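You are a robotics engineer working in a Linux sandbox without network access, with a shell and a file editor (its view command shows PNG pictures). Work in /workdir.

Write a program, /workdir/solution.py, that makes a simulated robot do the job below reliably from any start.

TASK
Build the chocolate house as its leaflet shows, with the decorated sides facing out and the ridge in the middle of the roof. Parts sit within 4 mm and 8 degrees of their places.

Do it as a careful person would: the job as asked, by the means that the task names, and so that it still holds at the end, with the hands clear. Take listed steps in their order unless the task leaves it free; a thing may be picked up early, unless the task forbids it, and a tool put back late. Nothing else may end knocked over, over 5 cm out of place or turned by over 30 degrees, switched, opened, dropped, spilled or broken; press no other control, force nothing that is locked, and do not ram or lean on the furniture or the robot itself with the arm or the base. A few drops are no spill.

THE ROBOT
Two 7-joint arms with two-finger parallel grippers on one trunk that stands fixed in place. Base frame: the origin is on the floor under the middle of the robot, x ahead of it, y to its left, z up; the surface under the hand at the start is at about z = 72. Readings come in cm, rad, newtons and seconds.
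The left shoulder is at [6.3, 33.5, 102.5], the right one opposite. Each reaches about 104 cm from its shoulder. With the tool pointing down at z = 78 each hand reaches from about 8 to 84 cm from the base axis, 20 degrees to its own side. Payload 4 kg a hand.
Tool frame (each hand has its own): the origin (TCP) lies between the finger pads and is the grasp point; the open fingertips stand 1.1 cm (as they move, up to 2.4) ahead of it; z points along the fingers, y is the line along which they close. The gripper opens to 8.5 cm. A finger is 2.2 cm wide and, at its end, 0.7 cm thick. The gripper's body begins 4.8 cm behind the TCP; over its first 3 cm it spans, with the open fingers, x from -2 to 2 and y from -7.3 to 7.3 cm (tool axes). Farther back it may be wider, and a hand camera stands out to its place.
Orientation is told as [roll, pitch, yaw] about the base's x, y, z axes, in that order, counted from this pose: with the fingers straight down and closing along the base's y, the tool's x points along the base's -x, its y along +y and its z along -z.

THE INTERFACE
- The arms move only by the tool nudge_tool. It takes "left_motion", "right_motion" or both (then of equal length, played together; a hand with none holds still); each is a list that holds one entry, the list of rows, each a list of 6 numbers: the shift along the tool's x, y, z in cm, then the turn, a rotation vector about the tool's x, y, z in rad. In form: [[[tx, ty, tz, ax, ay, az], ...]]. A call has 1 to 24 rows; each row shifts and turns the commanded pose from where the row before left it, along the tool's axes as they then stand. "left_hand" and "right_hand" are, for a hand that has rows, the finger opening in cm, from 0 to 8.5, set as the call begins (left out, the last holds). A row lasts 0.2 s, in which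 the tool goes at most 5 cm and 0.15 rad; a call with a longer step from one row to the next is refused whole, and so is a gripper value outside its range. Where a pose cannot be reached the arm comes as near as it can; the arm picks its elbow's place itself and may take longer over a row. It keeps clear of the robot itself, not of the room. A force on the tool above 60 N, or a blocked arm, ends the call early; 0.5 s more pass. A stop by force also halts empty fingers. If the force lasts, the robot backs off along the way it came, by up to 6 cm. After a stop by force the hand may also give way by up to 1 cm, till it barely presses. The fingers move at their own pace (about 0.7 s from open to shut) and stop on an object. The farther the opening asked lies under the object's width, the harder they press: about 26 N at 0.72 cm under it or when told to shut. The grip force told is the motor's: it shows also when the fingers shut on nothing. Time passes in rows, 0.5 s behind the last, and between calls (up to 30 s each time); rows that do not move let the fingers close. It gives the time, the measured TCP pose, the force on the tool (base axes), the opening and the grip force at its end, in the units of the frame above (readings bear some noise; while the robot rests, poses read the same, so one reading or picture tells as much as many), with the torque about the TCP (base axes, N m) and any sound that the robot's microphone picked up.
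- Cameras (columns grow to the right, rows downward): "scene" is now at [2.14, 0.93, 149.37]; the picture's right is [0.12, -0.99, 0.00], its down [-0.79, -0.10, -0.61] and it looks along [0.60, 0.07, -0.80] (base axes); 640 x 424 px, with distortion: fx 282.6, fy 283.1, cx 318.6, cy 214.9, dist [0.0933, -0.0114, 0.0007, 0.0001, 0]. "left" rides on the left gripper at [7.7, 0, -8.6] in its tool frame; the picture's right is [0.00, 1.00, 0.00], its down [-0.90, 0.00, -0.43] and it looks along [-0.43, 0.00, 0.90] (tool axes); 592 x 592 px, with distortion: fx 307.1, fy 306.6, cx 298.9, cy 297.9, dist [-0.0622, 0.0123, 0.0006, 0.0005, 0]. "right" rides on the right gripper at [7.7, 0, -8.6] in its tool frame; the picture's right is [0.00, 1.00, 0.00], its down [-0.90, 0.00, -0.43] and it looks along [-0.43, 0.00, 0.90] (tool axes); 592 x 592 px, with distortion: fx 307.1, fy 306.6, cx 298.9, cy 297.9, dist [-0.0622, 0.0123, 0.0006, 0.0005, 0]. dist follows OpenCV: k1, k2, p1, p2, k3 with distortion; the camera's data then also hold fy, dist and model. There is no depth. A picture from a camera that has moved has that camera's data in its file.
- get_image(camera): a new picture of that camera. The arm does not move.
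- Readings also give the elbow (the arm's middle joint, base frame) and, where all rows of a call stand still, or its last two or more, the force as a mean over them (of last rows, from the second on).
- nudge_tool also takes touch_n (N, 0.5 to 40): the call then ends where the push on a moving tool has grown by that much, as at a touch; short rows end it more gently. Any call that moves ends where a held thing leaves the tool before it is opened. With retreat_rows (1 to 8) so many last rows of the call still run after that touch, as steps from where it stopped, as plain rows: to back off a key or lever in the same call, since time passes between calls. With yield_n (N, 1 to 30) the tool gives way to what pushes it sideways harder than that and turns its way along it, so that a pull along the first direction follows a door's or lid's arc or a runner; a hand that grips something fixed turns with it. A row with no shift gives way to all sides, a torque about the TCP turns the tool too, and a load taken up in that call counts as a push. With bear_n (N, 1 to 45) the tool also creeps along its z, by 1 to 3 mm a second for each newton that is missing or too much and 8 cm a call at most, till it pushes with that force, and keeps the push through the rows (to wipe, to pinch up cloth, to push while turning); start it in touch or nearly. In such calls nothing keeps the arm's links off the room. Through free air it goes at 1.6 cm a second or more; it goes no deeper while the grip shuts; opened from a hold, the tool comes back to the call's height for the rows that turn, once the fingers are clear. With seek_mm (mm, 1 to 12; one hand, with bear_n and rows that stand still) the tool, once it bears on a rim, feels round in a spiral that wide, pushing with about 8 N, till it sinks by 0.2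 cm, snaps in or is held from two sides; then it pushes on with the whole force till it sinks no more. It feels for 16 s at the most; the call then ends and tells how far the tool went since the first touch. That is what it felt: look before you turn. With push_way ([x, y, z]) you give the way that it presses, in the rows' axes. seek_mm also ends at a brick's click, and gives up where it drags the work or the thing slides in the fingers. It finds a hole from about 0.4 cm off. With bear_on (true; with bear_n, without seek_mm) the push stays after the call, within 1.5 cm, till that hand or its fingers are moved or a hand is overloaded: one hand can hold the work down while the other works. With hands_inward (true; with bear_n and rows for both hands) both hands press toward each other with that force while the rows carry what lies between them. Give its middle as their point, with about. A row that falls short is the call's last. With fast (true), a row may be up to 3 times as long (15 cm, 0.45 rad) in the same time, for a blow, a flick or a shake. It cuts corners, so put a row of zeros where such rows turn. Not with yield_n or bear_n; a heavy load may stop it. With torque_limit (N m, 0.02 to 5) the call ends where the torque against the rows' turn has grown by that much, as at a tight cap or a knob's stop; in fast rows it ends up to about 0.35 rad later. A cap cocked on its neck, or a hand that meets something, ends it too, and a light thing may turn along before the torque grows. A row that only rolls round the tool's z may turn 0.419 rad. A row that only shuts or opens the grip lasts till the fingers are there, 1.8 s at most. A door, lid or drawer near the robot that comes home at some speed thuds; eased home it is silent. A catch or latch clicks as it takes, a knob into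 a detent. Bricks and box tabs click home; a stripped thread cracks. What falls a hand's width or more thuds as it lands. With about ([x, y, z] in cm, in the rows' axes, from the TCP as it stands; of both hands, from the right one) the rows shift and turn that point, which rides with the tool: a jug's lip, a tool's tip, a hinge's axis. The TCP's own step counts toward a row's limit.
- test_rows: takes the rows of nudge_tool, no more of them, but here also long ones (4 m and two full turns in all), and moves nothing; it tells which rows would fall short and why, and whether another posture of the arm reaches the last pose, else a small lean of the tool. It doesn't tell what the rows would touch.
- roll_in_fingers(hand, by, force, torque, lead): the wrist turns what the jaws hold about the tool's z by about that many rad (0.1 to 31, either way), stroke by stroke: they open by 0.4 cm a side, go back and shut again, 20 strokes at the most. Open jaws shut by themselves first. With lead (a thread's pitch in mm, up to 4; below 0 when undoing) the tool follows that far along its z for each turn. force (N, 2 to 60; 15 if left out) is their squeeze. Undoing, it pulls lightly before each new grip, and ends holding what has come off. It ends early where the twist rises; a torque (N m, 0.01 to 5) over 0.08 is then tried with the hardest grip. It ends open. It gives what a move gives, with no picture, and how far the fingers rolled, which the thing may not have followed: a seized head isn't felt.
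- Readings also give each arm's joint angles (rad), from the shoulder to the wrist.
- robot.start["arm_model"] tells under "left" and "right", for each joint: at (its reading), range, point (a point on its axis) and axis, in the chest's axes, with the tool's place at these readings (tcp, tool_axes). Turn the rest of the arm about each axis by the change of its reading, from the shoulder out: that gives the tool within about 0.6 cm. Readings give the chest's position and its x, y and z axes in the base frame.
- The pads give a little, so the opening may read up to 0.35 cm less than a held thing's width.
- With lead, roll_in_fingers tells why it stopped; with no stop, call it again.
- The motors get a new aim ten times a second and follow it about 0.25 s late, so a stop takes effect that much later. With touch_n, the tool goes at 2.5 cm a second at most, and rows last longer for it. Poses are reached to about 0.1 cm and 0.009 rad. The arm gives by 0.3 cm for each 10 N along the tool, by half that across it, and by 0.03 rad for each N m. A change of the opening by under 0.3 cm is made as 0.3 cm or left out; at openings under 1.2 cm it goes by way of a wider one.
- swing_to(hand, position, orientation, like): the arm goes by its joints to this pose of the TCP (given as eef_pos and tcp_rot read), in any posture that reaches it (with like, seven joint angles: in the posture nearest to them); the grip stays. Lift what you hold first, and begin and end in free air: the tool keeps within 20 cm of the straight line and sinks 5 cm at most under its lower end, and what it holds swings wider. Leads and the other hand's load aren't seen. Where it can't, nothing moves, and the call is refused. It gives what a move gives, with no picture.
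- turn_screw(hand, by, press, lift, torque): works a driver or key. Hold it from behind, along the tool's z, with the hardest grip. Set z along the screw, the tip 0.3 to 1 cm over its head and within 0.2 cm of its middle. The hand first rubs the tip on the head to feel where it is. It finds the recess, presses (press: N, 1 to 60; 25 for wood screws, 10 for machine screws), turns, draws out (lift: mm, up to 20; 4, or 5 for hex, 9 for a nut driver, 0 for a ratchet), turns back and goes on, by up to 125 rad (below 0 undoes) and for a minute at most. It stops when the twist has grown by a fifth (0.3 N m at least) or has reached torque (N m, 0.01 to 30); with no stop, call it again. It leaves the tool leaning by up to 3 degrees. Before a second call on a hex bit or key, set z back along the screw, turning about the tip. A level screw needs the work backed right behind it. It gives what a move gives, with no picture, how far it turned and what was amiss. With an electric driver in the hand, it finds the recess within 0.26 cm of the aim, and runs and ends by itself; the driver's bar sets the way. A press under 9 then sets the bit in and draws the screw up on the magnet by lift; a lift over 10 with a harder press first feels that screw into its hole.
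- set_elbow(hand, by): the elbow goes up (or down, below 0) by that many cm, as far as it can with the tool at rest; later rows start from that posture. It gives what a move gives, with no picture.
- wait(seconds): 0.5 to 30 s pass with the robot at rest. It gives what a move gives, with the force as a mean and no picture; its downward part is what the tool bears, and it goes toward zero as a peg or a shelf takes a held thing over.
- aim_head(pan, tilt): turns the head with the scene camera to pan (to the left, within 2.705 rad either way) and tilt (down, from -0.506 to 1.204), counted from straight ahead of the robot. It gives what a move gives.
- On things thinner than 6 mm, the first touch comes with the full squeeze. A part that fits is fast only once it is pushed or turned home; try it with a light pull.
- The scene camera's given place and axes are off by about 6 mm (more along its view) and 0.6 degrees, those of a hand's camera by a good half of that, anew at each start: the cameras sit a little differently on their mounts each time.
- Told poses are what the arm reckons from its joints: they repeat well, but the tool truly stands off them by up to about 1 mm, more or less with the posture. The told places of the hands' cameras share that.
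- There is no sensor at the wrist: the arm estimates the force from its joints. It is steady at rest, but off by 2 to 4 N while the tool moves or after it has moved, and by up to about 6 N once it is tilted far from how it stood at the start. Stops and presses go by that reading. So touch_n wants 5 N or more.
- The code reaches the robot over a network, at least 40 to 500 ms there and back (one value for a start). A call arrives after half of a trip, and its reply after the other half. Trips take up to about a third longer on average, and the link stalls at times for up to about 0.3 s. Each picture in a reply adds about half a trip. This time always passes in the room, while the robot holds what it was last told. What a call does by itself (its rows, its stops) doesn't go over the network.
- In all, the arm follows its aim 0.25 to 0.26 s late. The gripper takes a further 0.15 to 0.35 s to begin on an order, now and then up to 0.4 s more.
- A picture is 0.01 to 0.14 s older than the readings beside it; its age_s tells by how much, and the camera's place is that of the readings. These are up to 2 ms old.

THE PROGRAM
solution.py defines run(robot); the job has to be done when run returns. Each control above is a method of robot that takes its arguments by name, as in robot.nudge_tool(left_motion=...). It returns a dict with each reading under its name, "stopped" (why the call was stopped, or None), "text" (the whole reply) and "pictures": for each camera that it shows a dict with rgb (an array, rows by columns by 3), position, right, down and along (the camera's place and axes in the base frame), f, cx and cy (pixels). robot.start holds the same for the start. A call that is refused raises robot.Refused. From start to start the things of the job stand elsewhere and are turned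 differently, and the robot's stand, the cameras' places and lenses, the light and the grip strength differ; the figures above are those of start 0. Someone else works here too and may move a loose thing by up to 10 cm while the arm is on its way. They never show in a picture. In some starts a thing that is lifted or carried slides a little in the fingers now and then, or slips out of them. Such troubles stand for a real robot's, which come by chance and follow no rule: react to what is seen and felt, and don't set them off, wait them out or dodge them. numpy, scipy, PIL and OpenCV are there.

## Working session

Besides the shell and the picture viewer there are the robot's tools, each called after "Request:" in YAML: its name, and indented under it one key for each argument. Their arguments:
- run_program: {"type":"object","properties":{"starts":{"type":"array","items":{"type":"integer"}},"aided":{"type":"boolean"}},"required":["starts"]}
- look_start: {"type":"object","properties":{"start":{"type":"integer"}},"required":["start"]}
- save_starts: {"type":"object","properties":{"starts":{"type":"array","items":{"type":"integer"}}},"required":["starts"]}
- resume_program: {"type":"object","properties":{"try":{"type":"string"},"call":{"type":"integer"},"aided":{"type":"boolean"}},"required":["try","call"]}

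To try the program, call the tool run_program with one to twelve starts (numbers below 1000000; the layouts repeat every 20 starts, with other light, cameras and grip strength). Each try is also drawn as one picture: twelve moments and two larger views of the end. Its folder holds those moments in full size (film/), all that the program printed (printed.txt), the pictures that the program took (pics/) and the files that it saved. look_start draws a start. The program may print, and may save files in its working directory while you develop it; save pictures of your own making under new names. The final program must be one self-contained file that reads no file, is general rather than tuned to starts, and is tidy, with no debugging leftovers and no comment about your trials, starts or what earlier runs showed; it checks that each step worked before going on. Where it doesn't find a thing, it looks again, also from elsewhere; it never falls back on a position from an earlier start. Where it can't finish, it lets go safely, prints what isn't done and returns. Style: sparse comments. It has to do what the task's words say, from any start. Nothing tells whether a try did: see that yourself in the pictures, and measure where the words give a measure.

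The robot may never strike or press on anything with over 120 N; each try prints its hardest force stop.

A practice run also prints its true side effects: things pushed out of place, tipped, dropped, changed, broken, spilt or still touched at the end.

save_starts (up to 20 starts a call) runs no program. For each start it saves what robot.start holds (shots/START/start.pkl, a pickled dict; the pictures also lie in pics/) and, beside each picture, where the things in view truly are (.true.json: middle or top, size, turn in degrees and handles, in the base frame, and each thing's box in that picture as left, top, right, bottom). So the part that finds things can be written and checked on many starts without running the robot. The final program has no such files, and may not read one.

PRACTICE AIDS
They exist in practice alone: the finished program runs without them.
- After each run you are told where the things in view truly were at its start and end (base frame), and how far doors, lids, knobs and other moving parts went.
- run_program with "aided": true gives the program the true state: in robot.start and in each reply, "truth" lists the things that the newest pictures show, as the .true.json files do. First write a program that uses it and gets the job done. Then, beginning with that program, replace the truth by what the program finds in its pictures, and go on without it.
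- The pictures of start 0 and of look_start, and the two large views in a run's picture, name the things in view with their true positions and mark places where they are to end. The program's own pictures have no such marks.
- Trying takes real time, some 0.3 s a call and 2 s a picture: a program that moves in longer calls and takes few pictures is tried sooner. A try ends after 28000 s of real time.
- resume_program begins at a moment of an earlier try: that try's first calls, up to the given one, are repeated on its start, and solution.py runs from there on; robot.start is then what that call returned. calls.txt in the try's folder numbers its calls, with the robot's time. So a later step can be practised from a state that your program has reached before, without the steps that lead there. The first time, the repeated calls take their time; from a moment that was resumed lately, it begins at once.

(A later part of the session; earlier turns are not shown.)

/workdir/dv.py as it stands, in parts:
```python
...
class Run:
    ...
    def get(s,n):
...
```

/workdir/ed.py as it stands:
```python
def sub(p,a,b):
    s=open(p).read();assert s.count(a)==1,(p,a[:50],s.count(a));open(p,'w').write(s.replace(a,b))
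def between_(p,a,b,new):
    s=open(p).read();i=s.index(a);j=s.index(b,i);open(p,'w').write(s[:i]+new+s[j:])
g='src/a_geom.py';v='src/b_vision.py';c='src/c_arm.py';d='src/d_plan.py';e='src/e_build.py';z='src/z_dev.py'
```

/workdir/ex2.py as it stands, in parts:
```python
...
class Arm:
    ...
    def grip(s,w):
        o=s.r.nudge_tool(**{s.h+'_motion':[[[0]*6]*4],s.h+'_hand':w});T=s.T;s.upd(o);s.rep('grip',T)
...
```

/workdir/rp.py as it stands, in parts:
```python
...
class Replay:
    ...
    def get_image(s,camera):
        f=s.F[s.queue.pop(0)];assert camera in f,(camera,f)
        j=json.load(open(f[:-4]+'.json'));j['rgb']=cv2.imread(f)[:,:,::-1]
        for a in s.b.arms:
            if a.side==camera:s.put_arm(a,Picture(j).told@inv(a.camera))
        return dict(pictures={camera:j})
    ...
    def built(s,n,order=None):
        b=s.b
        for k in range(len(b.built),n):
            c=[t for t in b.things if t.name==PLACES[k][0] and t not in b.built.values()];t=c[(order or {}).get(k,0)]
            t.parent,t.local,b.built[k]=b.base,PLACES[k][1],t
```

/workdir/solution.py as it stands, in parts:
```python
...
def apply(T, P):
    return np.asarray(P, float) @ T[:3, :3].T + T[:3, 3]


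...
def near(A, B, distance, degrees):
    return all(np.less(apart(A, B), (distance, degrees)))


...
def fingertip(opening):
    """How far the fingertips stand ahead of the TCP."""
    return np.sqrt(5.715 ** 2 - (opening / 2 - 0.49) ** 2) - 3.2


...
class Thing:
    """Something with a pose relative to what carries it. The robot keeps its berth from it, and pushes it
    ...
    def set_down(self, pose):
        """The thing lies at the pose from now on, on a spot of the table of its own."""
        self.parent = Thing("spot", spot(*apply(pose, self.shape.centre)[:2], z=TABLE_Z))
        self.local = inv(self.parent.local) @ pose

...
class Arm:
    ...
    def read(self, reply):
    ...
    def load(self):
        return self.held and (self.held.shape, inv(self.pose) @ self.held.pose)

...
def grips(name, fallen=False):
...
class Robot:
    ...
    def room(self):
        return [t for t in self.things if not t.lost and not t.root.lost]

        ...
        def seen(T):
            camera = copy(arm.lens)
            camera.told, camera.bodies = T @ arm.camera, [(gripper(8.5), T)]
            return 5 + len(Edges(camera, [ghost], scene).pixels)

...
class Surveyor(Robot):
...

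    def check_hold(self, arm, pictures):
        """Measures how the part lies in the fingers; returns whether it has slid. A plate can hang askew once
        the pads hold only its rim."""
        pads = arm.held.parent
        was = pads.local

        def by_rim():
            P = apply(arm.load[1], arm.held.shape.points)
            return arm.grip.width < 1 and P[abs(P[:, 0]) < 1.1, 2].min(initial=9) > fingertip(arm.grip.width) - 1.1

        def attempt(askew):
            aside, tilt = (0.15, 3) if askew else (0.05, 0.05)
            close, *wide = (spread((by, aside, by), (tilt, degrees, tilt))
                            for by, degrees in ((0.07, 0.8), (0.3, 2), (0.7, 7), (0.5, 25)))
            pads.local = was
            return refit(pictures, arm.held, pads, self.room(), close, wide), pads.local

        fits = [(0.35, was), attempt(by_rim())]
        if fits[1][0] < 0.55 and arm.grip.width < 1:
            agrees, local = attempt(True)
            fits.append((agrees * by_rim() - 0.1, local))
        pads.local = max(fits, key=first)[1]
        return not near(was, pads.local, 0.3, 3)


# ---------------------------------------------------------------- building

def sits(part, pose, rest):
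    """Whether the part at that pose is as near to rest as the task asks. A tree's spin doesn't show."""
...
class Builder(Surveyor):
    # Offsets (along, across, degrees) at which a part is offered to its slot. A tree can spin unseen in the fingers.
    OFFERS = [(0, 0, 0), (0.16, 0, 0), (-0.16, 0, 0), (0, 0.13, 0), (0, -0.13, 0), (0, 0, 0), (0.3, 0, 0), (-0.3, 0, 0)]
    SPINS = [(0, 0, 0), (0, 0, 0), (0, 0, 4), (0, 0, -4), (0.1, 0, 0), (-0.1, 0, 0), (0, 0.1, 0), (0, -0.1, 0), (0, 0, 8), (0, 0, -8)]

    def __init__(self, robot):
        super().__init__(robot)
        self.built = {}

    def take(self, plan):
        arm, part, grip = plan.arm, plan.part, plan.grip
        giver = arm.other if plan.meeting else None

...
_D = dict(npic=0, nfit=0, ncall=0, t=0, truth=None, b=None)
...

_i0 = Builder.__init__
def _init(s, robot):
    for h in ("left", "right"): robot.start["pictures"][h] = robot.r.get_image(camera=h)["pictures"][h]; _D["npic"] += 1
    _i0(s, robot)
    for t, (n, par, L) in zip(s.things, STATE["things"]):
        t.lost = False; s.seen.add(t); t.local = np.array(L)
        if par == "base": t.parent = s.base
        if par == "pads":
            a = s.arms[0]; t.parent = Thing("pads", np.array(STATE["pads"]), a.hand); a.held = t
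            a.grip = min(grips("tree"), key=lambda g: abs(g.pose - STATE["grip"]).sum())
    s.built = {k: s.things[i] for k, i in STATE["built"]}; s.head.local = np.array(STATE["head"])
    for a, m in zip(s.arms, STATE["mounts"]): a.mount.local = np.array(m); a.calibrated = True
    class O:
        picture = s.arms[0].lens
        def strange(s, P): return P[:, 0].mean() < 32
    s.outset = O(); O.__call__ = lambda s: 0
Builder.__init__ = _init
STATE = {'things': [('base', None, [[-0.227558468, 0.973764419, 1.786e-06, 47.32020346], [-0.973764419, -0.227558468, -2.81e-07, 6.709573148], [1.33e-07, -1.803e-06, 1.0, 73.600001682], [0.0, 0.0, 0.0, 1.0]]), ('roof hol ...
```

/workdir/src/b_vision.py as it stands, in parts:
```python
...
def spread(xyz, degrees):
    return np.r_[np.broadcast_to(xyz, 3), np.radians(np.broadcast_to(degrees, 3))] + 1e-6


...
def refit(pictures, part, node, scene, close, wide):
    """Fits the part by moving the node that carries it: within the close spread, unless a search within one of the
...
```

```bash
cd /workdir; cat > e1.py <<'E'
from ed import *
between_(e,"    def check_hold(","# ---------------------------------------------------------------- building",'''    def check_hold(self, arm, pictures):
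        """Measures how the part lies in the fingers; returns whether it has slid. It can hang askew once the pads
        hold only a plate's rim, or a narrower place than they took."""
        pads = arm.held.parent
        was = pads.local

        def unsteady():
            if arm.grip.width > 1:
                return arm.width < arm.grip.width - 0.4
            P = apply(arm.load[1], arm.held.shape.points)
            return P[abs(P[:, 0]) < 1.1, 2].min(initial=9) > fingertip(arm.grip.width) - 1.1

        def attempt(askew):
            aside, tilt = (0.15, 3) if askew else (0.05, 0.05)
            close, *wide = (spread((by, aside, by), (tilt, degrees, 0.05 if arm.held.name == "tree" else tilt))
                            for by, degrees in ((0.07, 0.8), (0.3, 2), (0.7, 7), (0.5, 25)))
            pads.local = was
            return refit(pictures, arm.held, pads, self.room(), close, wide), pads.local

        fits = [(0.35, was), attempt(unsteady())]
        if fits[1][0] < 0.55 and arm.grip.width < 1:
            agrees, local = attempt(True)
            fits.append((agrees * unsteady() - 0.1, local))
        pads.local = max(fits, key=first)[1]
        return not near(was, pads.local, 0.3, 3)


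''')
sub(e,'''    SPINS = [(0, 0, 0), (0, 0, 0), (0, 0, 4), (0, 0, -4), (0.1, 0, 0), (-0.1, 0, 0), (0, 0.1, 0), (0, -0.1, 0), (0, 0, 8), (0, 0, -8)]
''','''    SPINS = [(0, 0, 0), (0, 0, 0), (0, 0, 4), (0, 0, -4), *OFFERS[1:5], (0, 0, 8), (0, 0, -8)]
''')
E
python3 e1.py; cat > st.py <<'E'
# usage: st.py RUN SNAPNO -> x_res3.py (resume harness)
exec(open('dv.py').read())
import sys
r=Run(sys.argv[1]);b=r.get(int(sys.argv[2]))['b']
L=lambda T:np.round(T,9).tolist()
th=[]
for t in b.things:
    par=None if t.parent is None else b.things.index(t.parent) if t.parent in b.things else ('pads',b.arms.index(next(a for a in b.arms if a.held is t)),L(t.parent.local),L(next(a for a in b.arms if a.held is t).grip.pose)) if t.parent.name=='pads' else 'loose'
    th.append((par,L(t.pose if par=='loose' else t.local),bool(t.lost)))
S=dict(things=th,built=[(k,b.things.index(t)) for k,t in b.built.items()],head=L(b.head.local),mounts=[L(a.mount.local) for a in b.arms])
open('x_res3.py','w').write('''
_i0 = Builder.__init__
def _init(s, robot):
    for h in ("left", "right"): robot.start["pictures"][h] = robot.r.get_image(camera=h)["pictures"][h]; _D["npic"] += 1
    _i0(s, robot)
    for t, (par, L, lost) in zip(s.things, STATE["things"]):
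        t.lost = lost; s.seen.add(t); t.local = np.array(L)
        if par == "loose": t.set_down(np.array(L))
        elif isinstance(par, int): t.parent = s.things[par]
        elif par:
            a = s.arms[par[1]]; t.parent = Thing("pads", np.array(par[2]), a.hand); a.held = t
            a.grip = min(grips(t.name, True), key=lambda g: abs(g.pose - par[3]).sum())
    s.built = {k: s.things[i] for k, i in STATE["built"]}; s.head.local = np.array(STATE["head"])
    for a, m in zip(s.arms, STATE["mounts"]): a.mount.local = np.array(m); a.calibrated = True
    class O:
        picture = s.arms[0].lens
        def strange(s, P): return P[:, 0].mean() < 32
    s.outset = O(); O.__call__ = lambda s: 0
Builder.__init__ = _init
STATE = '''+repr(S)+'\n')
E
OMP_NUM_THREADS=1 python3 st.py 031_start71 1725 && ./mk.sh && cat x_res3.py >> solution.py; grep -n "def discount" -A14 src/b_vision.py
```

```text
2169 solution.py
308:    def discount(self, earlier):
309-        """Explains away the clutter that an earlier view from the same place shows alike."""
310-        if near(self.picture.told, earlier.picture.told, 0.3, 0.3):
311-            self.plain += 0.1 * (earlier.bare & (norm(self.tones - earlier.tones, axis=-1) < 1))
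312-
313-    def scorer(self, bodies, pose, count):
314-        """A function that rates poses, near the given one, of the (shape, local pose) bodies."""
315-        corners = np.vstack([apply(pose @ T, shape.corners) for shape, T in bodies]) - self.eye
316-        ahead = unit(corners.mean(0))
317-        axes = np.linalg.svd(corners - np.outer(corners @ ahead, ahead), False)[2][:2]
318-        flat = corners @ axes.T / np.maximum(corners @ ahead, 3)[:, None]
319-        cell = np.sqrt(np.ptp(flat, axis=0).prod() / count)
320-        grid = np.stack(np.meshgrid(*(np.arange(a + cell / 2, b + cell / 2, cell) for a, b in zip(flat.min(0), flat.max(0)))), -1)
321-        rays = unit(ahead + grid.reshape(-1, 2) @ axes)
322-        hits = trace([(shape, pose @ T) for shape, T in bodies], self.eye, rays)
```

Request:
resume_program:
  try: "031_start71"
  call: 705
  aided: true

```text
start 71: the program ran to its end; ended at 3084 s after 192 calls; force stops 0; side effects: none; picture: runs/032_start71/film.png
truly, at the start (base frame, cm): chocolate house base middle [46.9, 7.8, 72.8], turned -102.0 degrees; chocolate gable middle [51.8, -18.2, 78.0], turned -87.0 degrees; chocolate gable middle [44.8, -18.6, 78.0], turned -87.0 degrees; chocolate wall middle [37.8, -18.9, 75.6], turned -87.0 degrees; chocolate wall middle [30.8, -19.2, 75.6], turned -87.0 degrees; chocolate door middle [41.8, 28.6, 75.3], turned -85.0 degrees; chocolate tree middle [34.8, 27.6, 76.4], turned -85.0 degrees; chocolate tree middle [30.5, 35.0, 76.4], turned -85.0 degrees; chocolate fence middle [41.2, 36.6, 74.7], turned -85.0 degrees; chocolate fence middle [36.0, 36.1, 74.7], turned -85.0 degrees; chocolate roof slab middle [54.0, 34.4, 76.2], turned -85.0 degrees; chocolate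 roof slab middle [47.6, 33.9, 76.2], turned -85.0 degrees; chocolate ridge middle [27.0, 13.8, 74.2], turned -172.0 degrees; wall holder middle [41.3, -18.7, 72.8], turned -87.0 degrees; roof holder middle [42.8, 33.5, 72.8], turned -85.0 degrees; chocolate house leaflet middle [72.7, 31.2, 85.3], turned -81.0 degrees
truly, at the end (base frame, cm): chocolate house base middle [47.4, 6.7, 72.8], turned -103.0 degrees; chocolate gable middle [44.8, 7.3, 78.0], turned -103.0 degrees; chocolate gable middle [54.4, 5.1, 78.0], turned 77.0 degrees; chocolate wall middle [50.3, 10.1, 75.7], turned 167.0 degrees; chocolate door middle [43.7, 7.5, 75.3], turned -103.0 degrees; chocolate tree middle [32.1, 29.3, 75.1], turned 153.0 degrees; chocolate tree middle [43.1, -0.8, 76.4], turned 169.0 degrees; chocolate fence middle [39.6, 3.1, 74.7], turned 77.0 degrees; chocolate fence middle [41.8, 13.2, 74.7], turned 77.0 degrees; chocolate roof slab middle [52.3, 12.3, 76.6], turned -107.0 degrees; chocolate roof slab middle [48.6, 3.8, 80.7], turned -13.0 degrees; chocolate ridge middle [49.0, 5.9, 84.4], turned -103.0 degrees; wide stock bag middle [37.0, 66.0, 76.0], turned 86.0 degrees; roof holder middle [42.9, 33.5, 72.8], turned -85.0 degrees; wall holder middle [41.4, -18.7, 72.8], turned -87.0 degrees
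[3] slid tree [ 0.12 -0.05  1.83] [ 6.2 -0.4 -0. ]
[108] check_seated: the gable does not sit right
[126] travel: the left arm fell short
[187] find: the gable is not to be found
Not finished: the gable is not to be found. Not in place: gable, roof slab, ridge, tree.
DEV built 8 calls 189 pics 72 sim 3084s real 943s cpu 434s
```

```bash
cd /workdir; grep -E "TAKE|PUT#|DONE|TROUBLE|FOUND|PUSH|HOLD" runs/032_start71/log.txt | cut -c1-200 | head -50; python3 - <<'E'
import pickle
f=open('/workdir/runs/032_start71/snaps.pkl','rb');k=0
while k<2:
    n,tag,d=pickle.load(f)
    if tag=='truth':
        d=dict(d['@dict']);k+=1
        print(d['call'],[(x['name'][10:],x['centre'],x['tilt']) for x in eval(d['truth'])])
E
```

```text
[0 0s] PUT#2 tree base [ 8.2 -2.6  0. ] q [ 0.83  0.91 -0.06  1.42  0.27  1.02  0.61] FACE 0.50
[3 2225s]  HOLD#14 SLID [ 0.12 -0.05  1.83] [ 6.2 -0.4 -0. ] TRUE off [-0.01  0.1   0.06] yaw 167.0/165 tilt 6/6
[6 2245s]  HOLD#30  [0.02 0.01 0.03] [-0.5 -0.5  0. ] TRUE off [-0.03  0.08  0.04] yaw 169.0/167 tilt 1/1
[11 2256s]  HOLD#47  [-0.02 -0.03  0.03] [-0.4 -0.5  0. ] TRUE off [-0.06  0.03  0.07] yaw 169.0/167 tilt 0/1
[15 2273s]  HOLD#61  [-0.04  0.03  0.03] [ 0.3 -0.2  0. ] TRUE off [-0.05  0.16  0.01] yaw 169.0/167 tilt 1/0
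[19 2281s] DONE tree TRUE off [-0.04  0.07  0.07] yaw 168.0/167 tilt 0/0
[19 2281s] TAKE#72 fence left cost 0.9 lean 0  at [41.17 36.38 73.54] grip [0.   0.   2.68] [ 0.  0. -1.] [-1. -0. -0.] q [-0.33  0.67 -0.31  2.16  0.52  0.37  2.66] -> [ 0.69  0.75 -0.05  1.84  0.07 
[29 2314s] PUT#88 fence base [ 5.2 -6.9  0. ] q [ 0.69  0.75 -0.05  1.84  0.07  0.55 -0.55] FACE 0.49
[35 2326s]  HOLD#100  [-0.04 -0.04  0.01] [-0.  -0.2  0. ] TRUE off [-0.09  0.02 -0.09] yaw 78.0/77 tilt 0/0
[38 2333s]  HOLD#108  [-0.04  0.04  0.01] [-0.  0.  0.] TRUE off [-0.03  0.02 -0.1 ] yaw 77.0/77 tilt 1/0
[42 2340s]  HOLD#116  [-0.   -0.01  0.  ] [-0.  0.  0.] TRUE off [-0.1   0.11 -0.15] yaw 77.0/77 tilt 0/1
[46 2349s] DONE fence TRUE off [-0.1   0.02 -0.05] yaw 77.0/77 tilt 0/0
[46 2349s] TAKE#133 fence left cost 1.1 lean 0  at [36.   36.16 73.55] grip [0.   0.19 2.67] [ 0.   -0.14 -0.99] [-1. -0. -0.] q [-0.36  0.68 -0.35  2.19  0.47  0.49  2.69] -> [ 0.55  0.66  0.03  2.13
[57 2383s] PUT#149 fence base [-5.2 -6.9  0. ] q [ 0.55  0.66  0.03  2.13  0.13  0.21 -0.43] FACE 0.64
[62 2395s]  HOLD#163  [ 0.01 -0.04 -0.01] [-0.  -0.9  0. ] TRUE off [-0.03  0.09 -0.06] yaw 77.0/77 tilt 0/1
[65 2402s]  HOLD#174  [0.01 0.02 0.  ] [-0.   0.8  0. ] TRUE off [-0.03  0.06 -0.06] yaw 77.0/77 tilt 1/1
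[69 2417s]  HOLD#185  [-0.04  0.03  0.04] [-0.   0.4 -0. ] TRUE off [-0.03  0.06 -0.11] yaw 77.0/77 tilt 0/0
[73 2431s] DONE fence TRUE off [ 0.02  0.09 -0.05] yaw 77.0/77 tilt 0/0
[108 2598s] TROUBLE in check_seated the gable does not sit right
[118 2647s] FOUND roof slab [52.33 12.31 76.45] [-0.15 -0.6  -0.78] [ 0.96 -0.27  0.02] TRUE off [ 0.03  0.01 -0.15] yaw -107.0/-107 tilt 88/89
[126 2687s] TROUBLE in travel the left arm fell short
[138 2739s] FOUND tree [32.04 29.32 75.08] [-0.49  0.53  0.69] [ 0.6   0.78 -0.18] TRUE off [-0.06  0.02 -0.02] yaw 153.0/153 tilt 100/100
[187 3062s] TROUBLE in find the gable is not to be foundTraceback (most recent call last):
  File "<stdin>", line 7, in <module>
KeyError: 'tilt'
```

View /workdir/runs/032_start71/film.png

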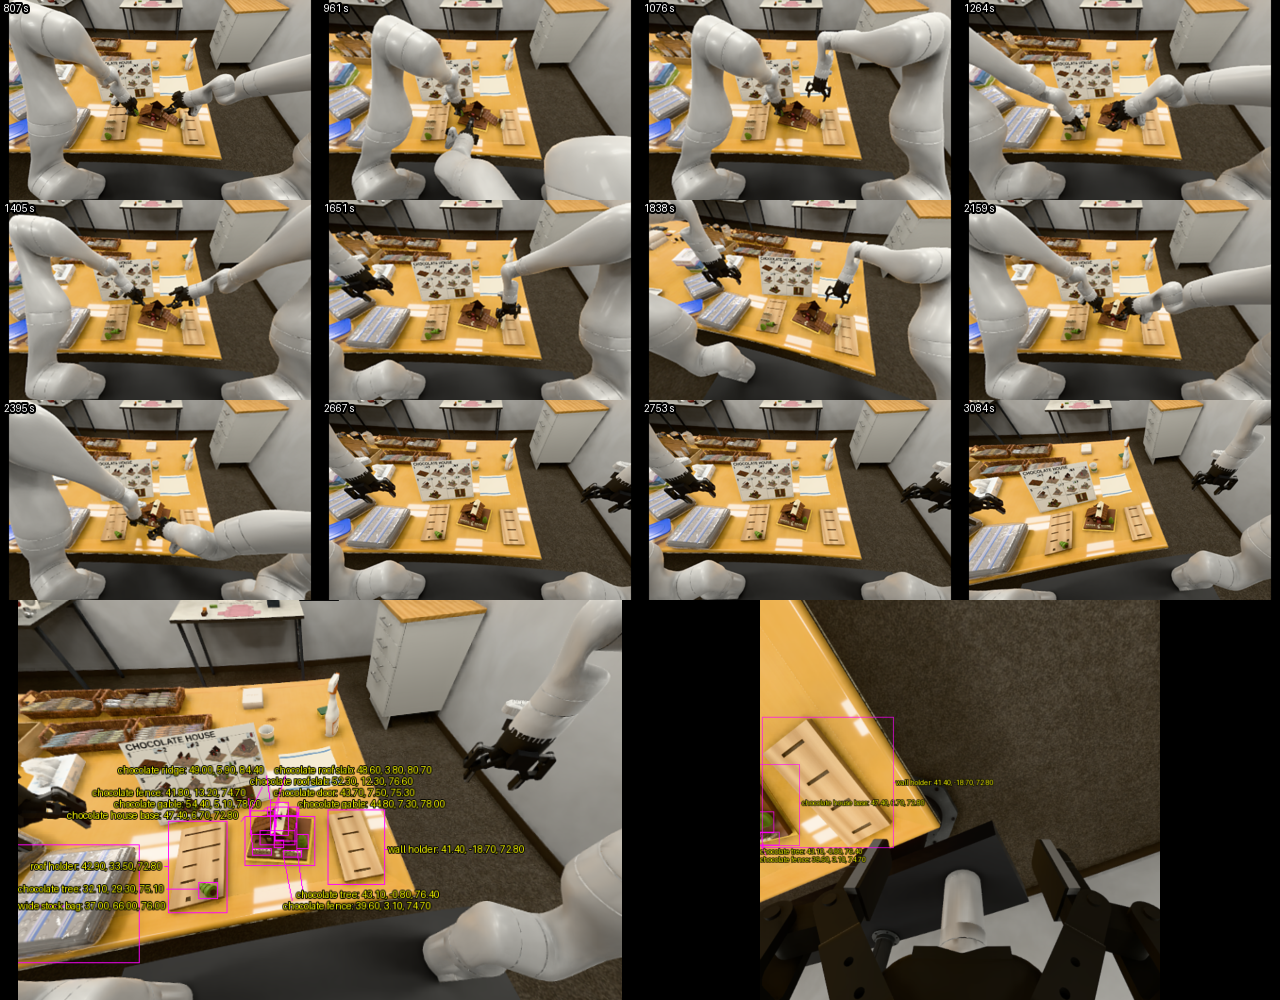

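```bash
cd /workdir; awk -F'[][ ]' '$2>=73' runs/032_start71/log.txt | grep -E "REFIT|SEATED|LOCATE|watch|TROUBLE|FOUND" | cut -c1-190 | head -70; awk -F'[][ ]' '$2>=120 && $2<=127' runs/032_start71/log.txt | grep -E "travel|nudge|swing|REFUSED" | cut -c1-260
```

```text
[73 2431s] SEATED#193
[73 2431s]  REFIT 0.87 fence seated [-0.03 -0.04 -0.03] [-0.6  0.5 -0.1] TRUE off [ 0.04  0.06 -0.08] yaw 77.0/77 tilt 0/1
[79 2456s]   watch 4.4s True [46.2  13.55 99.21]
[81 2465s]   watch 5.2s True [29.4   0.25 92.36]
[82 2465s] LOCATE#203 6.0s base 0.61 [47.43  6.65 72.83] [ 0.97 -0.23  0.  ] TRUE off [ 0.03 -0.05  0.03] yaw -103.0/-103 tilt 0/0
[82 2465s] SEATED#205
[82 2465s]  REFIT 0.55 wall seated [0. 0. 0.] [0. 0. 0.] TRUE off [1.83 8.08 0.09] yaw -13.0/167 tilt 0/1
[82 2465s]  REFIT 0.73 wall seated [-0.03 -0.12 -0.01] [-1.5  1.5  0.1] TRUE off [-0.08 -0.2  -0.03] yaw -13.0/-13 tilt 0/2
[82 2465s]  REFIT 0.65 gable seated [ 0.11 -0.25 -0.18] [ 4.6 -0.6  1.2] TRUE off [ 0.16 -0.09 -0.2 ] yaw 77.0/78 tilt 6/5
[82 2465s]  REFIT 0.70 gable seated [-0.02  0.03  0.02] [ 1.  -0.4 -0.1] TRUE off [-0.06 -0.02 -0.01] yaw -103.0/-103 tilt 0/1
[82 2465s]  REFIT 0.70 door seated [-0.01 -0.01 -0.  ] [-0.4 -0.  -0.6] TRUE off [-0.03  0.02 -0.01] yaw -103.0/-104 tilt 0/1
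[82 2465s]  REFIT 0.47 roof slab seated [ 0.35  0.31 -0.02] [-1.3 -5.6 -2.8] TRUE off [ 1.17  4.59 -0.25] yaw -13.0/169 tilt 45/47
[82 2465s]  REFIT 0.70 roof slab seated [-0.07  0.09 -0.01] [-0.4  0.2  0.5] TRUE off [ 0.13 -0.09 -0.11] yaw -13.0/-13 tilt 45/45
[82 2465s]  REFIT 0.78 ridge seated [ 0.31 -0.28 -0.39] [-0.3 -0.5 -0.1] TRUE off [ 0.01 -0.05 -0.07] yaw -103.0/-103 tilt 0/0
[82 2465s]  REFIT 0.19 tree seated [-0.69  0.79 -0.98] [-16.4  24.3  12.1] TRUE off [ 5.23 15.27 -1.22] yaw 169.0/-94 tilt 0/30
[82 2465s]  REFIT 0.84 tree seated [-0.    0.   -0.02] [ 0.1 -0.2 -0.2] TRUE off [-0.06  0.03 -0.1 ] yaw 169.0/167 tilt 0/1
[82 2465s]  REFIT 0.86 fence seated [-0.03 -0.01 -0.  ] [ 0.4  0.6 -0.4] TRUE off [-0.05  0.02 -0.1 ] yaw 77.0/77 tilt 0/0
[82 2465s]  REFIT 0.78 fence seated [ 0.    0.02 -0.01] [ 0.7  0.5 -0.4] TRUE off [0.09 0.09 0.03] yaw 77.0/76 tilt 0/1
[86 2504s]   watch 4.0s True [67.3   4.96 99.01]
[88 2509s]   watch 3.1s True [57.43 24.04 94.78]
[89 2509s] LOCATE#326 8.7s base 0.53 [47.41  6.64 72.83] [ 0.97 -0.23 -0.  ] TRUE off [ 0.01 -0.06  0.03] yaw -103.0/-104 tilt 0/0
[89 2509s]  REFIT 0.75 gable seated [ 0.2  -0.06  0.03] [5.3 0.7 0.4] TRUE off [-0.01  0.01 -0.07] yaw 77.0/77 tilt 6/5
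[92 2534s]   watch 4.0s True [ 62.81  14.12 103.17]
[95 2543s]   watch 5.0s True [ 39.83  18.08 103.19]
[96 2543s] LOCATE#343 9.4s base 0.57 [47.39  6.62 72.83] [ 0.97 -0.23  0.  ] TRUE off [-0.01 -0.08  0.03] yaw -103.0/-103 tilt 0/0
[96 2543s]  REFIT 0.55 roof slab seated [ 0.28  0.69 -0.58] [ 5.3 -0.5 -1.3] TRUE off [ 1.01  4.9  -0.68] yaw -13.0/166 tilt 45/40
[99 2569s]   watch 3.7s True [ 55.77   8.44 109.55]
[101 2576s]   watch 4.1s True [ 39.66 -10.47 102.68]
[102 2576s]  REFIT 0.88 ridge seated [ 0.1  -0.23 -0.46] [-0.6 -1.3  0.2] TRUE off [ 0.03  0.02 -0.1 ] yaw -103.0/-103 tilt 0/0
[105 2592s]   watch 3.8s True [43.37 33.93 94.32]
[107 2598s]   watch 3.6s True [64.74 21.71 94.35]
[108 2598s] LOCATE#372 5.4s base 0.48 [47.48  6.61 72.83] [ 0.97 -0.23  0.  ] TRUE off [ 0.08 -0.09  0.03] yaw -103.0/-103 tilt 0/0
[108 2598s]  REFIT 0.30 tree seated [ 1.53 -0.68 -0.26] [ 0.3 -6.  -1.9] TRUE off [ 2.77 14.79 -0.43] yaw 169.0/-105 tilt 0/6
[108 2598s] TROUBLE in check_seated the gable does not sit right
[112 2616s] LOCATE#402 7.7s roof slab 0.89 [52.   12.74 77.7 ] [0.11 0.66 0.74] TRUE off [-0.3   0.44  1.1 ] yaw -107.0/71 tilt 88/86
[113 2629s]   watch 6.8s True [ 53.09  26.42 101.01]
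[114 2629s] LOCATE#415 2.0s roof slab 0.61 [52.6  13.2  77.65] [-0.06 -0.65 -0.76] TRUE off [0.3  0.9  1.05] yaw -107.0/-107 tilt 88/84
[115 2637s]   watch 4.3s True [ 64.09   8.87 100.86]
[116 2637s] LOCATE#428 3.7s roof slab 0.69 [52.37 12.55 76.91] [0.17 0.6  0.78] TRUE off [0.07 0.25 0.31] yaw -107.0/73 tilt 88/89
[117 2647s]   watch 6.1s True [33.12  6.3  95.89]
[118 2647s] LOCATE#441 5.7s roof slab 0.65 [52.34 12.31 76.59] [-0.15 -0.6  -0.78] TRUE off [ 0.04  0.01 -0.01] yaw -107.0/-107 tilt 88/89
[118 2647s] FOUND roof slab [52.33 12.31 76.45] [-0.15 -0.6  -0.78] [ 0.96 -0.27  0.02] TRUE off [ 0.03  0.01 -0.15] yaw -107.0/-107 tilt 88/89
[123 2667s] LOCATE#454 7.3s tree 0.87 [32.32 29.67 74.34] [-0.61  0.55  0.57] TRUE off [ 0.22  0.37 -0.76] yaw 153.0/155 tilt 100/98
[124 2680s]   watch 7.5s True [29.27 15.16 97.79]
[125 2680s] LOCATE#467 2.1s tree 0.90 [32.04 29.42 74.95] [-0.63  0.34 -0.7 ] TRUE off [-0.06  0.12 -0.15] yaw 153.0/-47 tilt 100/99
[126 2687s] TROUBLE in travel the left arm fell short
[131 2700s] LOCATE#480 7.3s tree 0.88 [32.23 29.59 74.54] [-0.65  0.36 -0.67] TRUE off [ 0.13  0.29 -0.56] yaw 153.0/-46 tilt 100/99
[132 2713s]   watch 7.2s True [33.51 15.23 98.22]
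[133 2713s] LOCATE#493 2.3s tree 0.92 [32.   29.52 74.76] [ 0.5  -0.52 -0.69] TRUE off [-0.1   0.22 -0.34] yaw 153.0/-30 tilt 100/98
[135 2728s]   watch 8.9s True [ 11.86  35.27 110.58]
[136 2728s] LOCATE#506 4.3s tree 0.87 [32.04 29.33 75.09] [ 0.49 -0.53 -0.69] TRUE off [-0.06  0.03 -0.01] yaw 153.0/-27 tilt 100/100
[137 2739s]   watch 6.3s True [43.93 32.7  98.67]
[138 2739s] LOCATE#519 7.0s tree 0.86 [32.04 29.32 75.09] [-0.49  0.53  0.69] TRUE off [-0.06  0.02 -0.01] yaw 153.0/153 tilt 100/100
[138 2739s] FOUND tree [32.04 29.32 75.08] [-0.49  0.53  0.69] [ 0.6   0.78 -0.18] TRUE off [-0.06  0.02 -0.02] yaw 153.0/153 tilt 100/100
[142 2753s] LOCATE#541 7.4s gable 0.69 [45.63  3.69 74.92] [-0.29  0.39  0.87] TRUE off [ 0.83 -3.61 -3.08] yaw -103.0/21 tilt 0/62
[143 2767s]   watch 8.2s True [43.89 12.3  99.69]
[144 2767s] LOCATE#554 2.1s gable 0.51 [51.07  9.92 75.52] [-0.06  0.54  0.84] TRUE off [-3.33  4.82 -2.48] yaw 77.0/27 tilt 6/60
[145 2775s]   watch 5.3s True [62.59  6.89 97.83]
[146 2775s] LOCATE#564 4.5s gable 0.24 [51.06  9.98 75.78] [-0.07  0.51  0.86] TRUE off [-3.34  4.88 -2.22] yaw 77.0/28 tilt 6/62
[147 2784s]   watch 5.5s True [60.98 -6.5  97.23]
[148 2784s] LOCATE#577 16.7s gable 0.19 [48.9  10.51 73.9 ] [ 0.24 -0.18 -0.95] TRUE off [ 4.1   3.21 -4.1 ] yaw -103.0/-146 tilt 0/74
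[149 2807s]   watch 13.0s True [63.77 21.79 92.84]
[150 2807s] LOCATE#590 15.1s gable 0.13 [39.38  1.85 72.32] [-0.17 -0.2   0.97] TRUE off [-5.42 -5.45 -5.68] yaw -103.0/-81 tilt 0/101
[151 2828s]   watch 11.1s True [44.62 21.63 92.86]
[152 2828s] LOCATE#600 15.6s gable 0.24 [45.36  5.2  73.91] [0.3  0.08 0.95] TRUE off [ 0.56 -2.1  -4.09] yaw -103.0/80 tilt 0/106
[156 2852s] LOCATE#612 2.1s gable 0.67 [45.56  3.91 73.1 ] [-0.11  0.09  0.99] TRUE off [ 0.76 -3.39 -4.9 ] yaw -103.0/29 tilt 0/82
[157 2860s]   watch 5.0s True [57.96  5.73 96.28]
[158 2860s] LOCATE#625 2.0s gable 0.11 [47.27  4.89 78.26] [ 0.3   0.95 -0.1 ] TRUE off [ 2.47 -2.41  0.26] yaw -103.0/-19 tilt 0/15
[159 2867s]   watch 4.1s True [63.78 21.81 92.74]
[160 2867s] LOCATE#633 9.1s gable 0.16 [51.15  9.89 72.7 ] [-0.    0.16 -0.99] TRUE off [-3.25  4.79 -5.3 ] yaw 77.0/-60 tilt 6/86
[120 2662s]     nudge l 24 [43.01 36.55 97.82] d [-0.49 26.41  5.22] err [ 0.    0.07 -0.03] 0.1 q [-0.06  0.27 -0.34  1.88  0.51  1.14  0.5 ] w 8.48 F [0.0, -0.3, 0.7] 
[121 2665s]     nudge l 13 [ 37.08  47.95 104.79] d [-5.92 11.36  6.87] err [-0.01  0.04  0.1 ] 0.3 q [-0.44  0.1   0.01  1.75 -0.    1.29  0.01] w 8.48 F [-2.3, 1.3, 2.9] 
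[123 2667s]   travel#465 left [30.81 24.95 91.9 ] q [ 0.53  0.16 -0.1   2.2   0.34  0.93  0.89]
[124 2680s]     nudge l 17 [30.9  24.88 91.78] d [ -6.27 -23.   -12.89] err [ 0.09 -0.07 -0.12] 0.3 q [ 0.1   0.22 -0.6   2.19  0.45  0.98  0.75] w 8.48 F [-0.5, -1.4, 1.3] 
[125 2680s]   travel#478 left [ 13.26  28.34 100.89] q [ 0.47 -1.02 -0.42  2.44  0.03  1.26  2.36]
[126 2687s]     nudge l 13 [ 16.88  27.85 101.89] d [-17.64   3.46   9.11] err [ 3.62 -0.49  1.  ] 18.9 q [ 0.52 -0.71 -0.45  2.39  0.17  1.22  1.87] w 8.48 F [-1.6, 2.1, 0.5] 
[126 2687s]   REFUSED swing_to it found no way there; nothing moved
[126 2687s] TROUBLE in travel the left arm fell short
[127 2689s]     nudge l 1 [ 16.91  27.85 101.89] d [-0.  0.  0.] err [ 0.03 -0.    0.  ] 0.2 q [ 0.52 -0.7  -0.45  2.39  0.17  1.22  1.87] w 8.48 F [-1.6, 1.8, 0.7] 
```

```bash
cd /workdir; sed -n 1,192p src/b_vision.py
```

```text
# ---------------------------------------------------------------- seeing

# The colours of each material where it faces up and where it stands upright or lies in shadow.
LIT, SHADED = np.array([
    [(200, 155, 68), (135, 98, 28)], [(52, 29, 15), (38, 18, 2)], [(125, 78, 42), (70, 36, 2)],
    [(128, 80, 45), (68, 36, 2)], [(50, 26, 5), (35, 18, 2)], [(195, 160, 55), (125, 95, 15)],
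    [(168, 137, 98), (105, 70, 16)], [(222, 214, 188), (105, 88, 55)], [(88, 113, 20), (62, 72, 8)],
    [(205, 115, 130), (110, 40, 35)], [(215, 185, 105), (125, 97, 40)], [(205, 202, 192), (150, 143, 125)],
    [(18, 16, 12), (22, 17, 8)], [(100, 100, 100), (100, 100, 100)]], float).swapaxes(0, 1)
GAMMA = 1.3


def shaded(material, normal):
    return SHADED[material] + (LIT - SHADED)[material] * np.clip(normal[..., 2:], 0, 1)


class Picture:
    """A picture with its camera, and the robot's (shape, pose) bodies as they stood for it.
    Mount and slack are the corrections of the camera's told pose."""

    def __init__(self, data, mount=None, bodies=()):
        self.bodies = bodies
        self.rgb = np.asarray(data["rgb"], np.float32)
        self.focal = np.array([data["f"], data.get("fy", data["f"])])
        self.centre = np.array([data["cx"], data["cy"]])
        self.dist = np.array(data.get("dist", [0] * 5), float)
        axes = Rot.from_matrix(np.array([data["right"], data["down"], data["along"]]).T).as_matrix()
        self.told = frame(axes, data["position"])
        self.mount = mount or Thing("mount", np.eye(4))
        self.slack = Thing("slack", np.eye(4))

    @property
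    def pose(self):
        return self.told @ self.mount.local @ self.slack.local

    def project(self, P):
        T = self.pose
        C = (P - T[:3, 3]) @ T[:3, :3]
        x, y = np.moveaxis(np.clip(C[..., :2] / np.maximum(C[..., 2:], 1e-3), -1.6, 1.6), -1, 0)
        k1, k2, p1, p2, k3 = self.dist
        r = x * x + y * y
        g = 1 + r * (k1 + r * (k2 + r * k3))
        return np.stack([x * g + 2 * p1 * x * y + p2 * (r + 2 * x * x),
                         y * g + p1 * (r + 2 * y * y) + 2 * p2 * x * y], -1) * self.focal + self.centre

    def rays(self, pixels):
        xy = cv2.undistortPoints(((pixels - self.centre) / self.focal).reshape(-1, 1, 2), np.eye(3), self.dist)[:, 0]
        return unit(np.c_[xy, np.ones(len(xy))] @ self.pose[:3, :3].T)

    def meets(self, scene, rays):
        return trace([*((t.shape, t.pose) for t in scene), *self.bodies], self.pose[:3, 3], rays)

    def shows(self, pixels, margin=3):
        return ((pixels > margin) & (pixels < np.array(self.rgb.shape[1::-1]) - 1 - margin)).all(-1)

    def sample(self, pixels):
        return cv2.remap(self.rgb, pixels.astype(np.float32), None, cv2.INTER_CUBIC, borderMode=cv2.BORDER_REPLICATE)


class Edges:
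    """The points of the things' outlines that a picture should show, and how well each offset across them fits."""

    STEP = 0.25

    def __init__(self, picture, things, scene):
        self.picture, self.things = picture, things
        self.local = np.vstack([t.shape.points for t in things])
        self.which = np.repeat(np.arange(len(things)), [len(t.shape.points) for t in things])
        P = self.points()
        pixels = picture.project(P)
        along = picture.project(P + 0.01 * np.vstack([t.shape.tangents @ t.pose[:3, :3].T for t in things])) - pixels
        eye = picture.pose[:3, 3]
        distance = norm(P - eye, axis=1)
        self.normal = unit(along)[:, ::-1] * (1, -1)
        keep = picture.shows(pixels, 5) & (norm(along, axis=1) * distance > 0.003 * picture.focal[0])
        keep[0] |= not keep.any()
        pixels, distance = pixels[keep], distance[keep]
        self.select(keep)
        probes = pixels + np.array([-1.0, 1.0, -5.0, 5.0])[:, None, None] * self.normal
        index, depth, material, normal = (a.reshape(4, -1, *a.shape[1:]) for a in picture.meets(scene, picture.rays(probes)))
        own = np.array([scene.index(t) for t in things])[self.which]
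        on_edge = ((index[:2] == own) & (abs(depth[:2] - distance) < 0.15 + 0.012 * distance)).any(0)
        colour = shaded(material, normal)
        contrast = colour[1] - colour[0]
        keep = (on_edge & (depth[:2].min(0) > distance - 0.3 - 0.02 * distance) & (material < ROBOT).all(0)
                & (material[0] != material[1]) & picture.shows(pixels, 5))
        self.select(keep)
        self.pixels, self.contrast = pixels[keep], unit(contrast[keep])

    def select(self, keep):
        self.local, self.which, self.normal = self.local[keep], self.which[keep], self.normal[keep]

    def points(self):
        T = np.array([t.pose for t in self.things])[self.which]
        return np.einsum("nij,nj->ni", T[:, :3, :3], self.local) + T[:, :3, 3]

    def offsets(self):
        return ((self.picture.project(self.points()) - self.pixels) * self.normal).sum(1)

    def strength(self, reach):
        """The colour step per pixel at the offsets -reach..reach, counted as far as it goes the expected way."""
        if not len(self.pixels):
            return np.zeros((0, round(2 * reach / self.STEP) + 1))
        s = np.arange(-reach - 2, reach + 2.01, self.STEP)
        line = self.pixels[:, None] + s[:, None] * self.normal[:, None]
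        side = self.normal[:, None, ::-1] * (1, -1)
        profile = sum(self.picture.sample(line + k * side) for k in (-1, 0, 1)) / 3
        light = (np.maximum(profile, 0) / 255) ** GAMMA
        step = gaussian_filter1d(light, 0.6 / self.STEP, axis=1, order=1)[:, 8:-8] / self.STEP
        agree = (unit(np.gradient(profile, axis=1)[:, 8:-8]) * self.contrast[:, None]).sum(2)
        level = np.maximum(light.mean((1, 2)), 0.003) ** (1 / GAMMA)
        slope = 255 / GAMMA * level ** (1 - GAMMA) / (0.5 + 1.3 * level)
        return norm(step, axis=2) * np.clip(0.6 + 0.6 * agree, 0.1, 1) * slope[:, None]

    def measure(self, reach):
        """The offset of the best edge near each point, and its strength."""
        S = self.strength(reach)
        peak = np.zeros_like(S)
        peak[:, 1:-1] = S[:, 1:-1] * (S[:, 1:-1] >= S[:, :-2]) * (S[:, 1:-1] > S[:, 2:])
        s = np.linspace(-reach, reach, S.shape[1])
        k = (peak / (1 + (1.5 * s / reach) ** 2)).argmax(1).clip(1, len(s) - 2)
        i = np.arange(len(k))
        a, b, c = S[i, k - 1], S[i, k], S[i, k + 1]
        return s[k] + self.STEP * np.clip((a - c) / (2 * (a - 2 * b + c) - 1e-9), -1, 1), peak[i, k]


def spread(xyz, degrees):
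    return np.r_[np.broadcast_to(xyz, 3), np.radians(np.broadcast_to(degrees, 3))] + 1e-6


def fit(pictures, things, scene, free, search=None, reaches=(5, 3, 2, 2)):
    """Moves the free nodes (node: spread of its pose) till the things' edges lie on those in the pictures.
    Returns, for each thing, the share of its edge points that were found, and their number."""
    nodes, start = list(free), [n.local for n in free]
    sigma = np.concatenate([free[n] for n in nodes])

    def set_to(x):
        for k, node in enumerate(nodes):
            node.local = start[k] @ twist((x * sigma)[6 * k:6 * k + 6])

    def linearise(x):
        set_to(x)
        edges = [Edges(p, things, scene) for p in pictures]
        J = np.zeros((sum(len(e.pixels) for e in edges), len(x)))
        for k in np.nonzero(sigma > 2e-6)[0]:
            set_to(x + 0.01 * np.eye(len(x))[k])
            J[:, k] = np.concatenate([e.offsets() for e in edges]) / 0.01
        set_to(x)
        return edges, J

    x = np.zeros(len(sigma))
    if search:
        edges, J = linearise(x)
        x = coarse_search(edges, J, np.repeat([n in search for n in nodes], 6))
    for reach in reaches:
        edges, J = linearise(x)
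        offset, strength = (np.concatenate(a) for a in zip(*[e.measure(reach) for e in edges]))
        trust = np.clip((strength - 2) / 10, 0, 1) / 0.6 ** 2
        step = np.zeros(len(x))
        for scale in (reach / 2, reach / 3, reach / 4, reach / 4, reach / 5):
            w = trust / (1 + ((offset - J @ step) / scale) ** 2) ** 2
            step = np.linalg.solve((J.T * w) @ J + np.eye(len(x)), (J.T * w) @ offset - x)
        x = x + step
    set_to(x)
    found = (abs(offset - J @ step) < 1.0) & (strength > 3)
    which = np.concatenate([e.which for e in edges])
    return {t: (found[which == k].sum(), (which == k).sum()) for k, t in enumerate(things)}


def share(found):
    hits, total = np.sum(list(found.values()), 0)
    return hits / (total + 8)


def agreement(pictures, part, scene, expected):
    """How well the pictures bear out the part's pose, from 0 to 1. Half of it is the share of its edge points found,
    out of at least so many, half the share of those that tell about the motion that is borne out least."""
    rows, found = [], []
    for picture in pictures:
        edges = Edges(picture, [part], scene)
        P = edges.points()
        slope = np.stack([((picture.project(P + 0.01 * a) - edges.pixels) * edges.normal).sum(1) for a in (X, Y, Z)], 1)
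        allowed = np.clip(8 * norm(slope, axis=1), 1, 2)
        rows.append(10 * np.c_[slope, np.cross(P - part.middle, slope) / 3] / allowed[:, None])
        offset, strength = edges.measure(3)
        found.append((abs(offset) < allowed) & (strength > 3))
    J, found = np.vstack(rows), np.concatenate(found)
    weakest = eigh((J.T * found) @ J + 1.2 * np.eye(6), J.T @ J + 2 * np.eye(6), eigvals_only=True)[0]
    return ((found.sum() + 5) / (max(len(found), expected) + 10) + weakest) / 2
```

```bash
cd /workdir; grep -H "TROUBLE.*does not sit right" runs/*/log.txt | cut -c1-120; grep -H "Not finished" runs/*/printed.txt | cut -c1-170; grep -c DROP runs/*/printed.txt | grep -v ":0" | wc -l;  grep -oh "DROP [a-z]* [a-z]*" runs/*/printed.txt | sort | uniq -c
```

```text
runs/009_start15/log.txt:[187 361s] TROUBLE in check_seated the door does not sit right
runs/013_start28/log.txt:[495 1094s] TROUBLE in check_seated the roof slab does not sit right
runs/013_start33/log.txt:[499 1130s] TROUBLE in check_seated the roof slab does not sit right
runs/015_start49/log.txt:[174 427s] TROUBLE in check_seated the gable does not sit right
runs/015_start51/log.txt:[375 924s] TROUBLE in check_seated the tree does not sit right
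runs/017_start60/log.txt:[328 891s] TROUBLE in check_seated the ridge does not sit right
runs/017_start61/log.txt:[297 678s] TROUBLE in check_seated the ridge does not sit right
runs/030_start71/log.txt:[399 1100s] TROUBLE in check_seated the tree does not sit right
runs/031_start71/log.txt:[56 1052s] TROUBLE in check_seated the roof slab does not sit right
runs/032_start71/log.txt:[108 2598s] TROUBLE in check_seated the gable does not sit right
runs/007_start1/printed.txt:Not finished: the tree does not go in. Not in place: tree, fence, fence.
runs/009_start16/printed.txt:Not finished: there is no grip for the door. Not in place: door, roof slab, roof slab, ridge, tree, tree, fence, fence.
runs/012_start20/printed.txt:Not finished: there is no grip for the wall. Not in place: wall, wall, gable, gable, door, roof slab, roof slab, ridge, tree, tree, fence, fe
runs/012_start21/printed.txt:Not finished: there is no grip for the tree. Not in place: tree, tree, fence, fence.
runs/012_start23/printed.txt:Not finished: there is no grip for the wall. Not in place: wall, wall, gable, gable, door, roof slab, roof slab, ridge, tree, tree, fence, fe
runs/012_start24/printed.txt:Not finished: the door is not to be found. Not in place: door, roof slab, roof slab, ridge, tree, tree, fence, fence.
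runs/012_start25/printed.txt:Not finished: there is no grip for the wall. Not in place: wall, gable, gable, door, roof slab, roof slab, ridge, tree, tree, fence, fence.
runs/012_start26/printed.txt:Not finished: there is no grip for the wall. Not in place: wall, wall, gable, gable, door, roof slab, roof slab, ridge, tree, tree, fence, fe
runs/012_start27/printed.txt:Not finished: there is no grip for the gable. Not in place: gable, door, roof slab, roof slab, ridge, tree, tree, fence, fence.
runs/013_start28/printed.txt:...........Not finished: there is no grip for the roof slab. Not in place: roof slab.
runs/013_start29/printed.txt:...........Not finished: the left hand touched something. Not in place: tree, tree, fence, fence.
runs/013_start30/printed.txt:...........Not finished: there is no grip for the roof slab. Not in place: roof slab, roof slab, ridge, tree, tree, fence, fence.
runs/013_start33/printed.txt:Not finished: the tree is not to be found. Not in place: roof slab, ridge, tree.
runs/013_start34/printed.txt:...........Not finished: there is no grip for the roof slab. Not in place: roof slab, roof slab, ridge, tree, tree, fence, fence.
runs/015_start47/printed.txt:Not finished: the tree is not to be found. Not in place: tree, fence, fence.
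runs/015_start49/printed.txt:Not finished: the gable is not to be found. Not in place: gable, door, roof slab, roof slab, ridge, tree, tree, fence, fence.
runs/015_start55/printed.txt:Not finished: the ridge is not to be found. Not in place: ridge, tree, tree, fence, fence.
runs/017_start57/printed.txt:Not finished: the fence is not to be found. Not in place: fence, fence.
runs/017_start62/printed.txt:..........Not finished: there is no grip for the door. Not in place: door, roof slab, roof slab, ridge, tree, tree, fence, fence.
runs/017_start63/printed.txt:Not finished: the wall is not to be found. Not in place: wall, gable, gable, door, roof slab, roof slab, ridge, tree, tree, fence, fence.
runs/020_start272/printed.txt:Not finished: the right hand touched something. Not in place: gable, door, roof slab, roof slab, ridge, tree, tree, fence, fence.
runs/024_start688/printed.txt:Not finished: there is no grip for the roof slab. Not in place: roof slab, roof slab, ridge, tree, tree, fence, fence.
runs/030_start71/printed.txt:....Not finished: the right hand touched something. Not in place: tree, tree, fence, fence.
runs/032_start71/printed.txt:Not finished: the gable is not to be found. Not in place: gable, roof slab, ridge, tree.
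39
      2 DROP early fence
      1 DROP early gable
     14 DROP early roof
      1 DROP early tree
      2 DROP early wall
      2 DROP hover door
      2 DROP hover fence
      2 DROP hover gable
      2 DROP hover ridge
      2 DROP hover roof
      2 DROP hover tree
      1 DROP hover wall
      8 DROP roof slab
```

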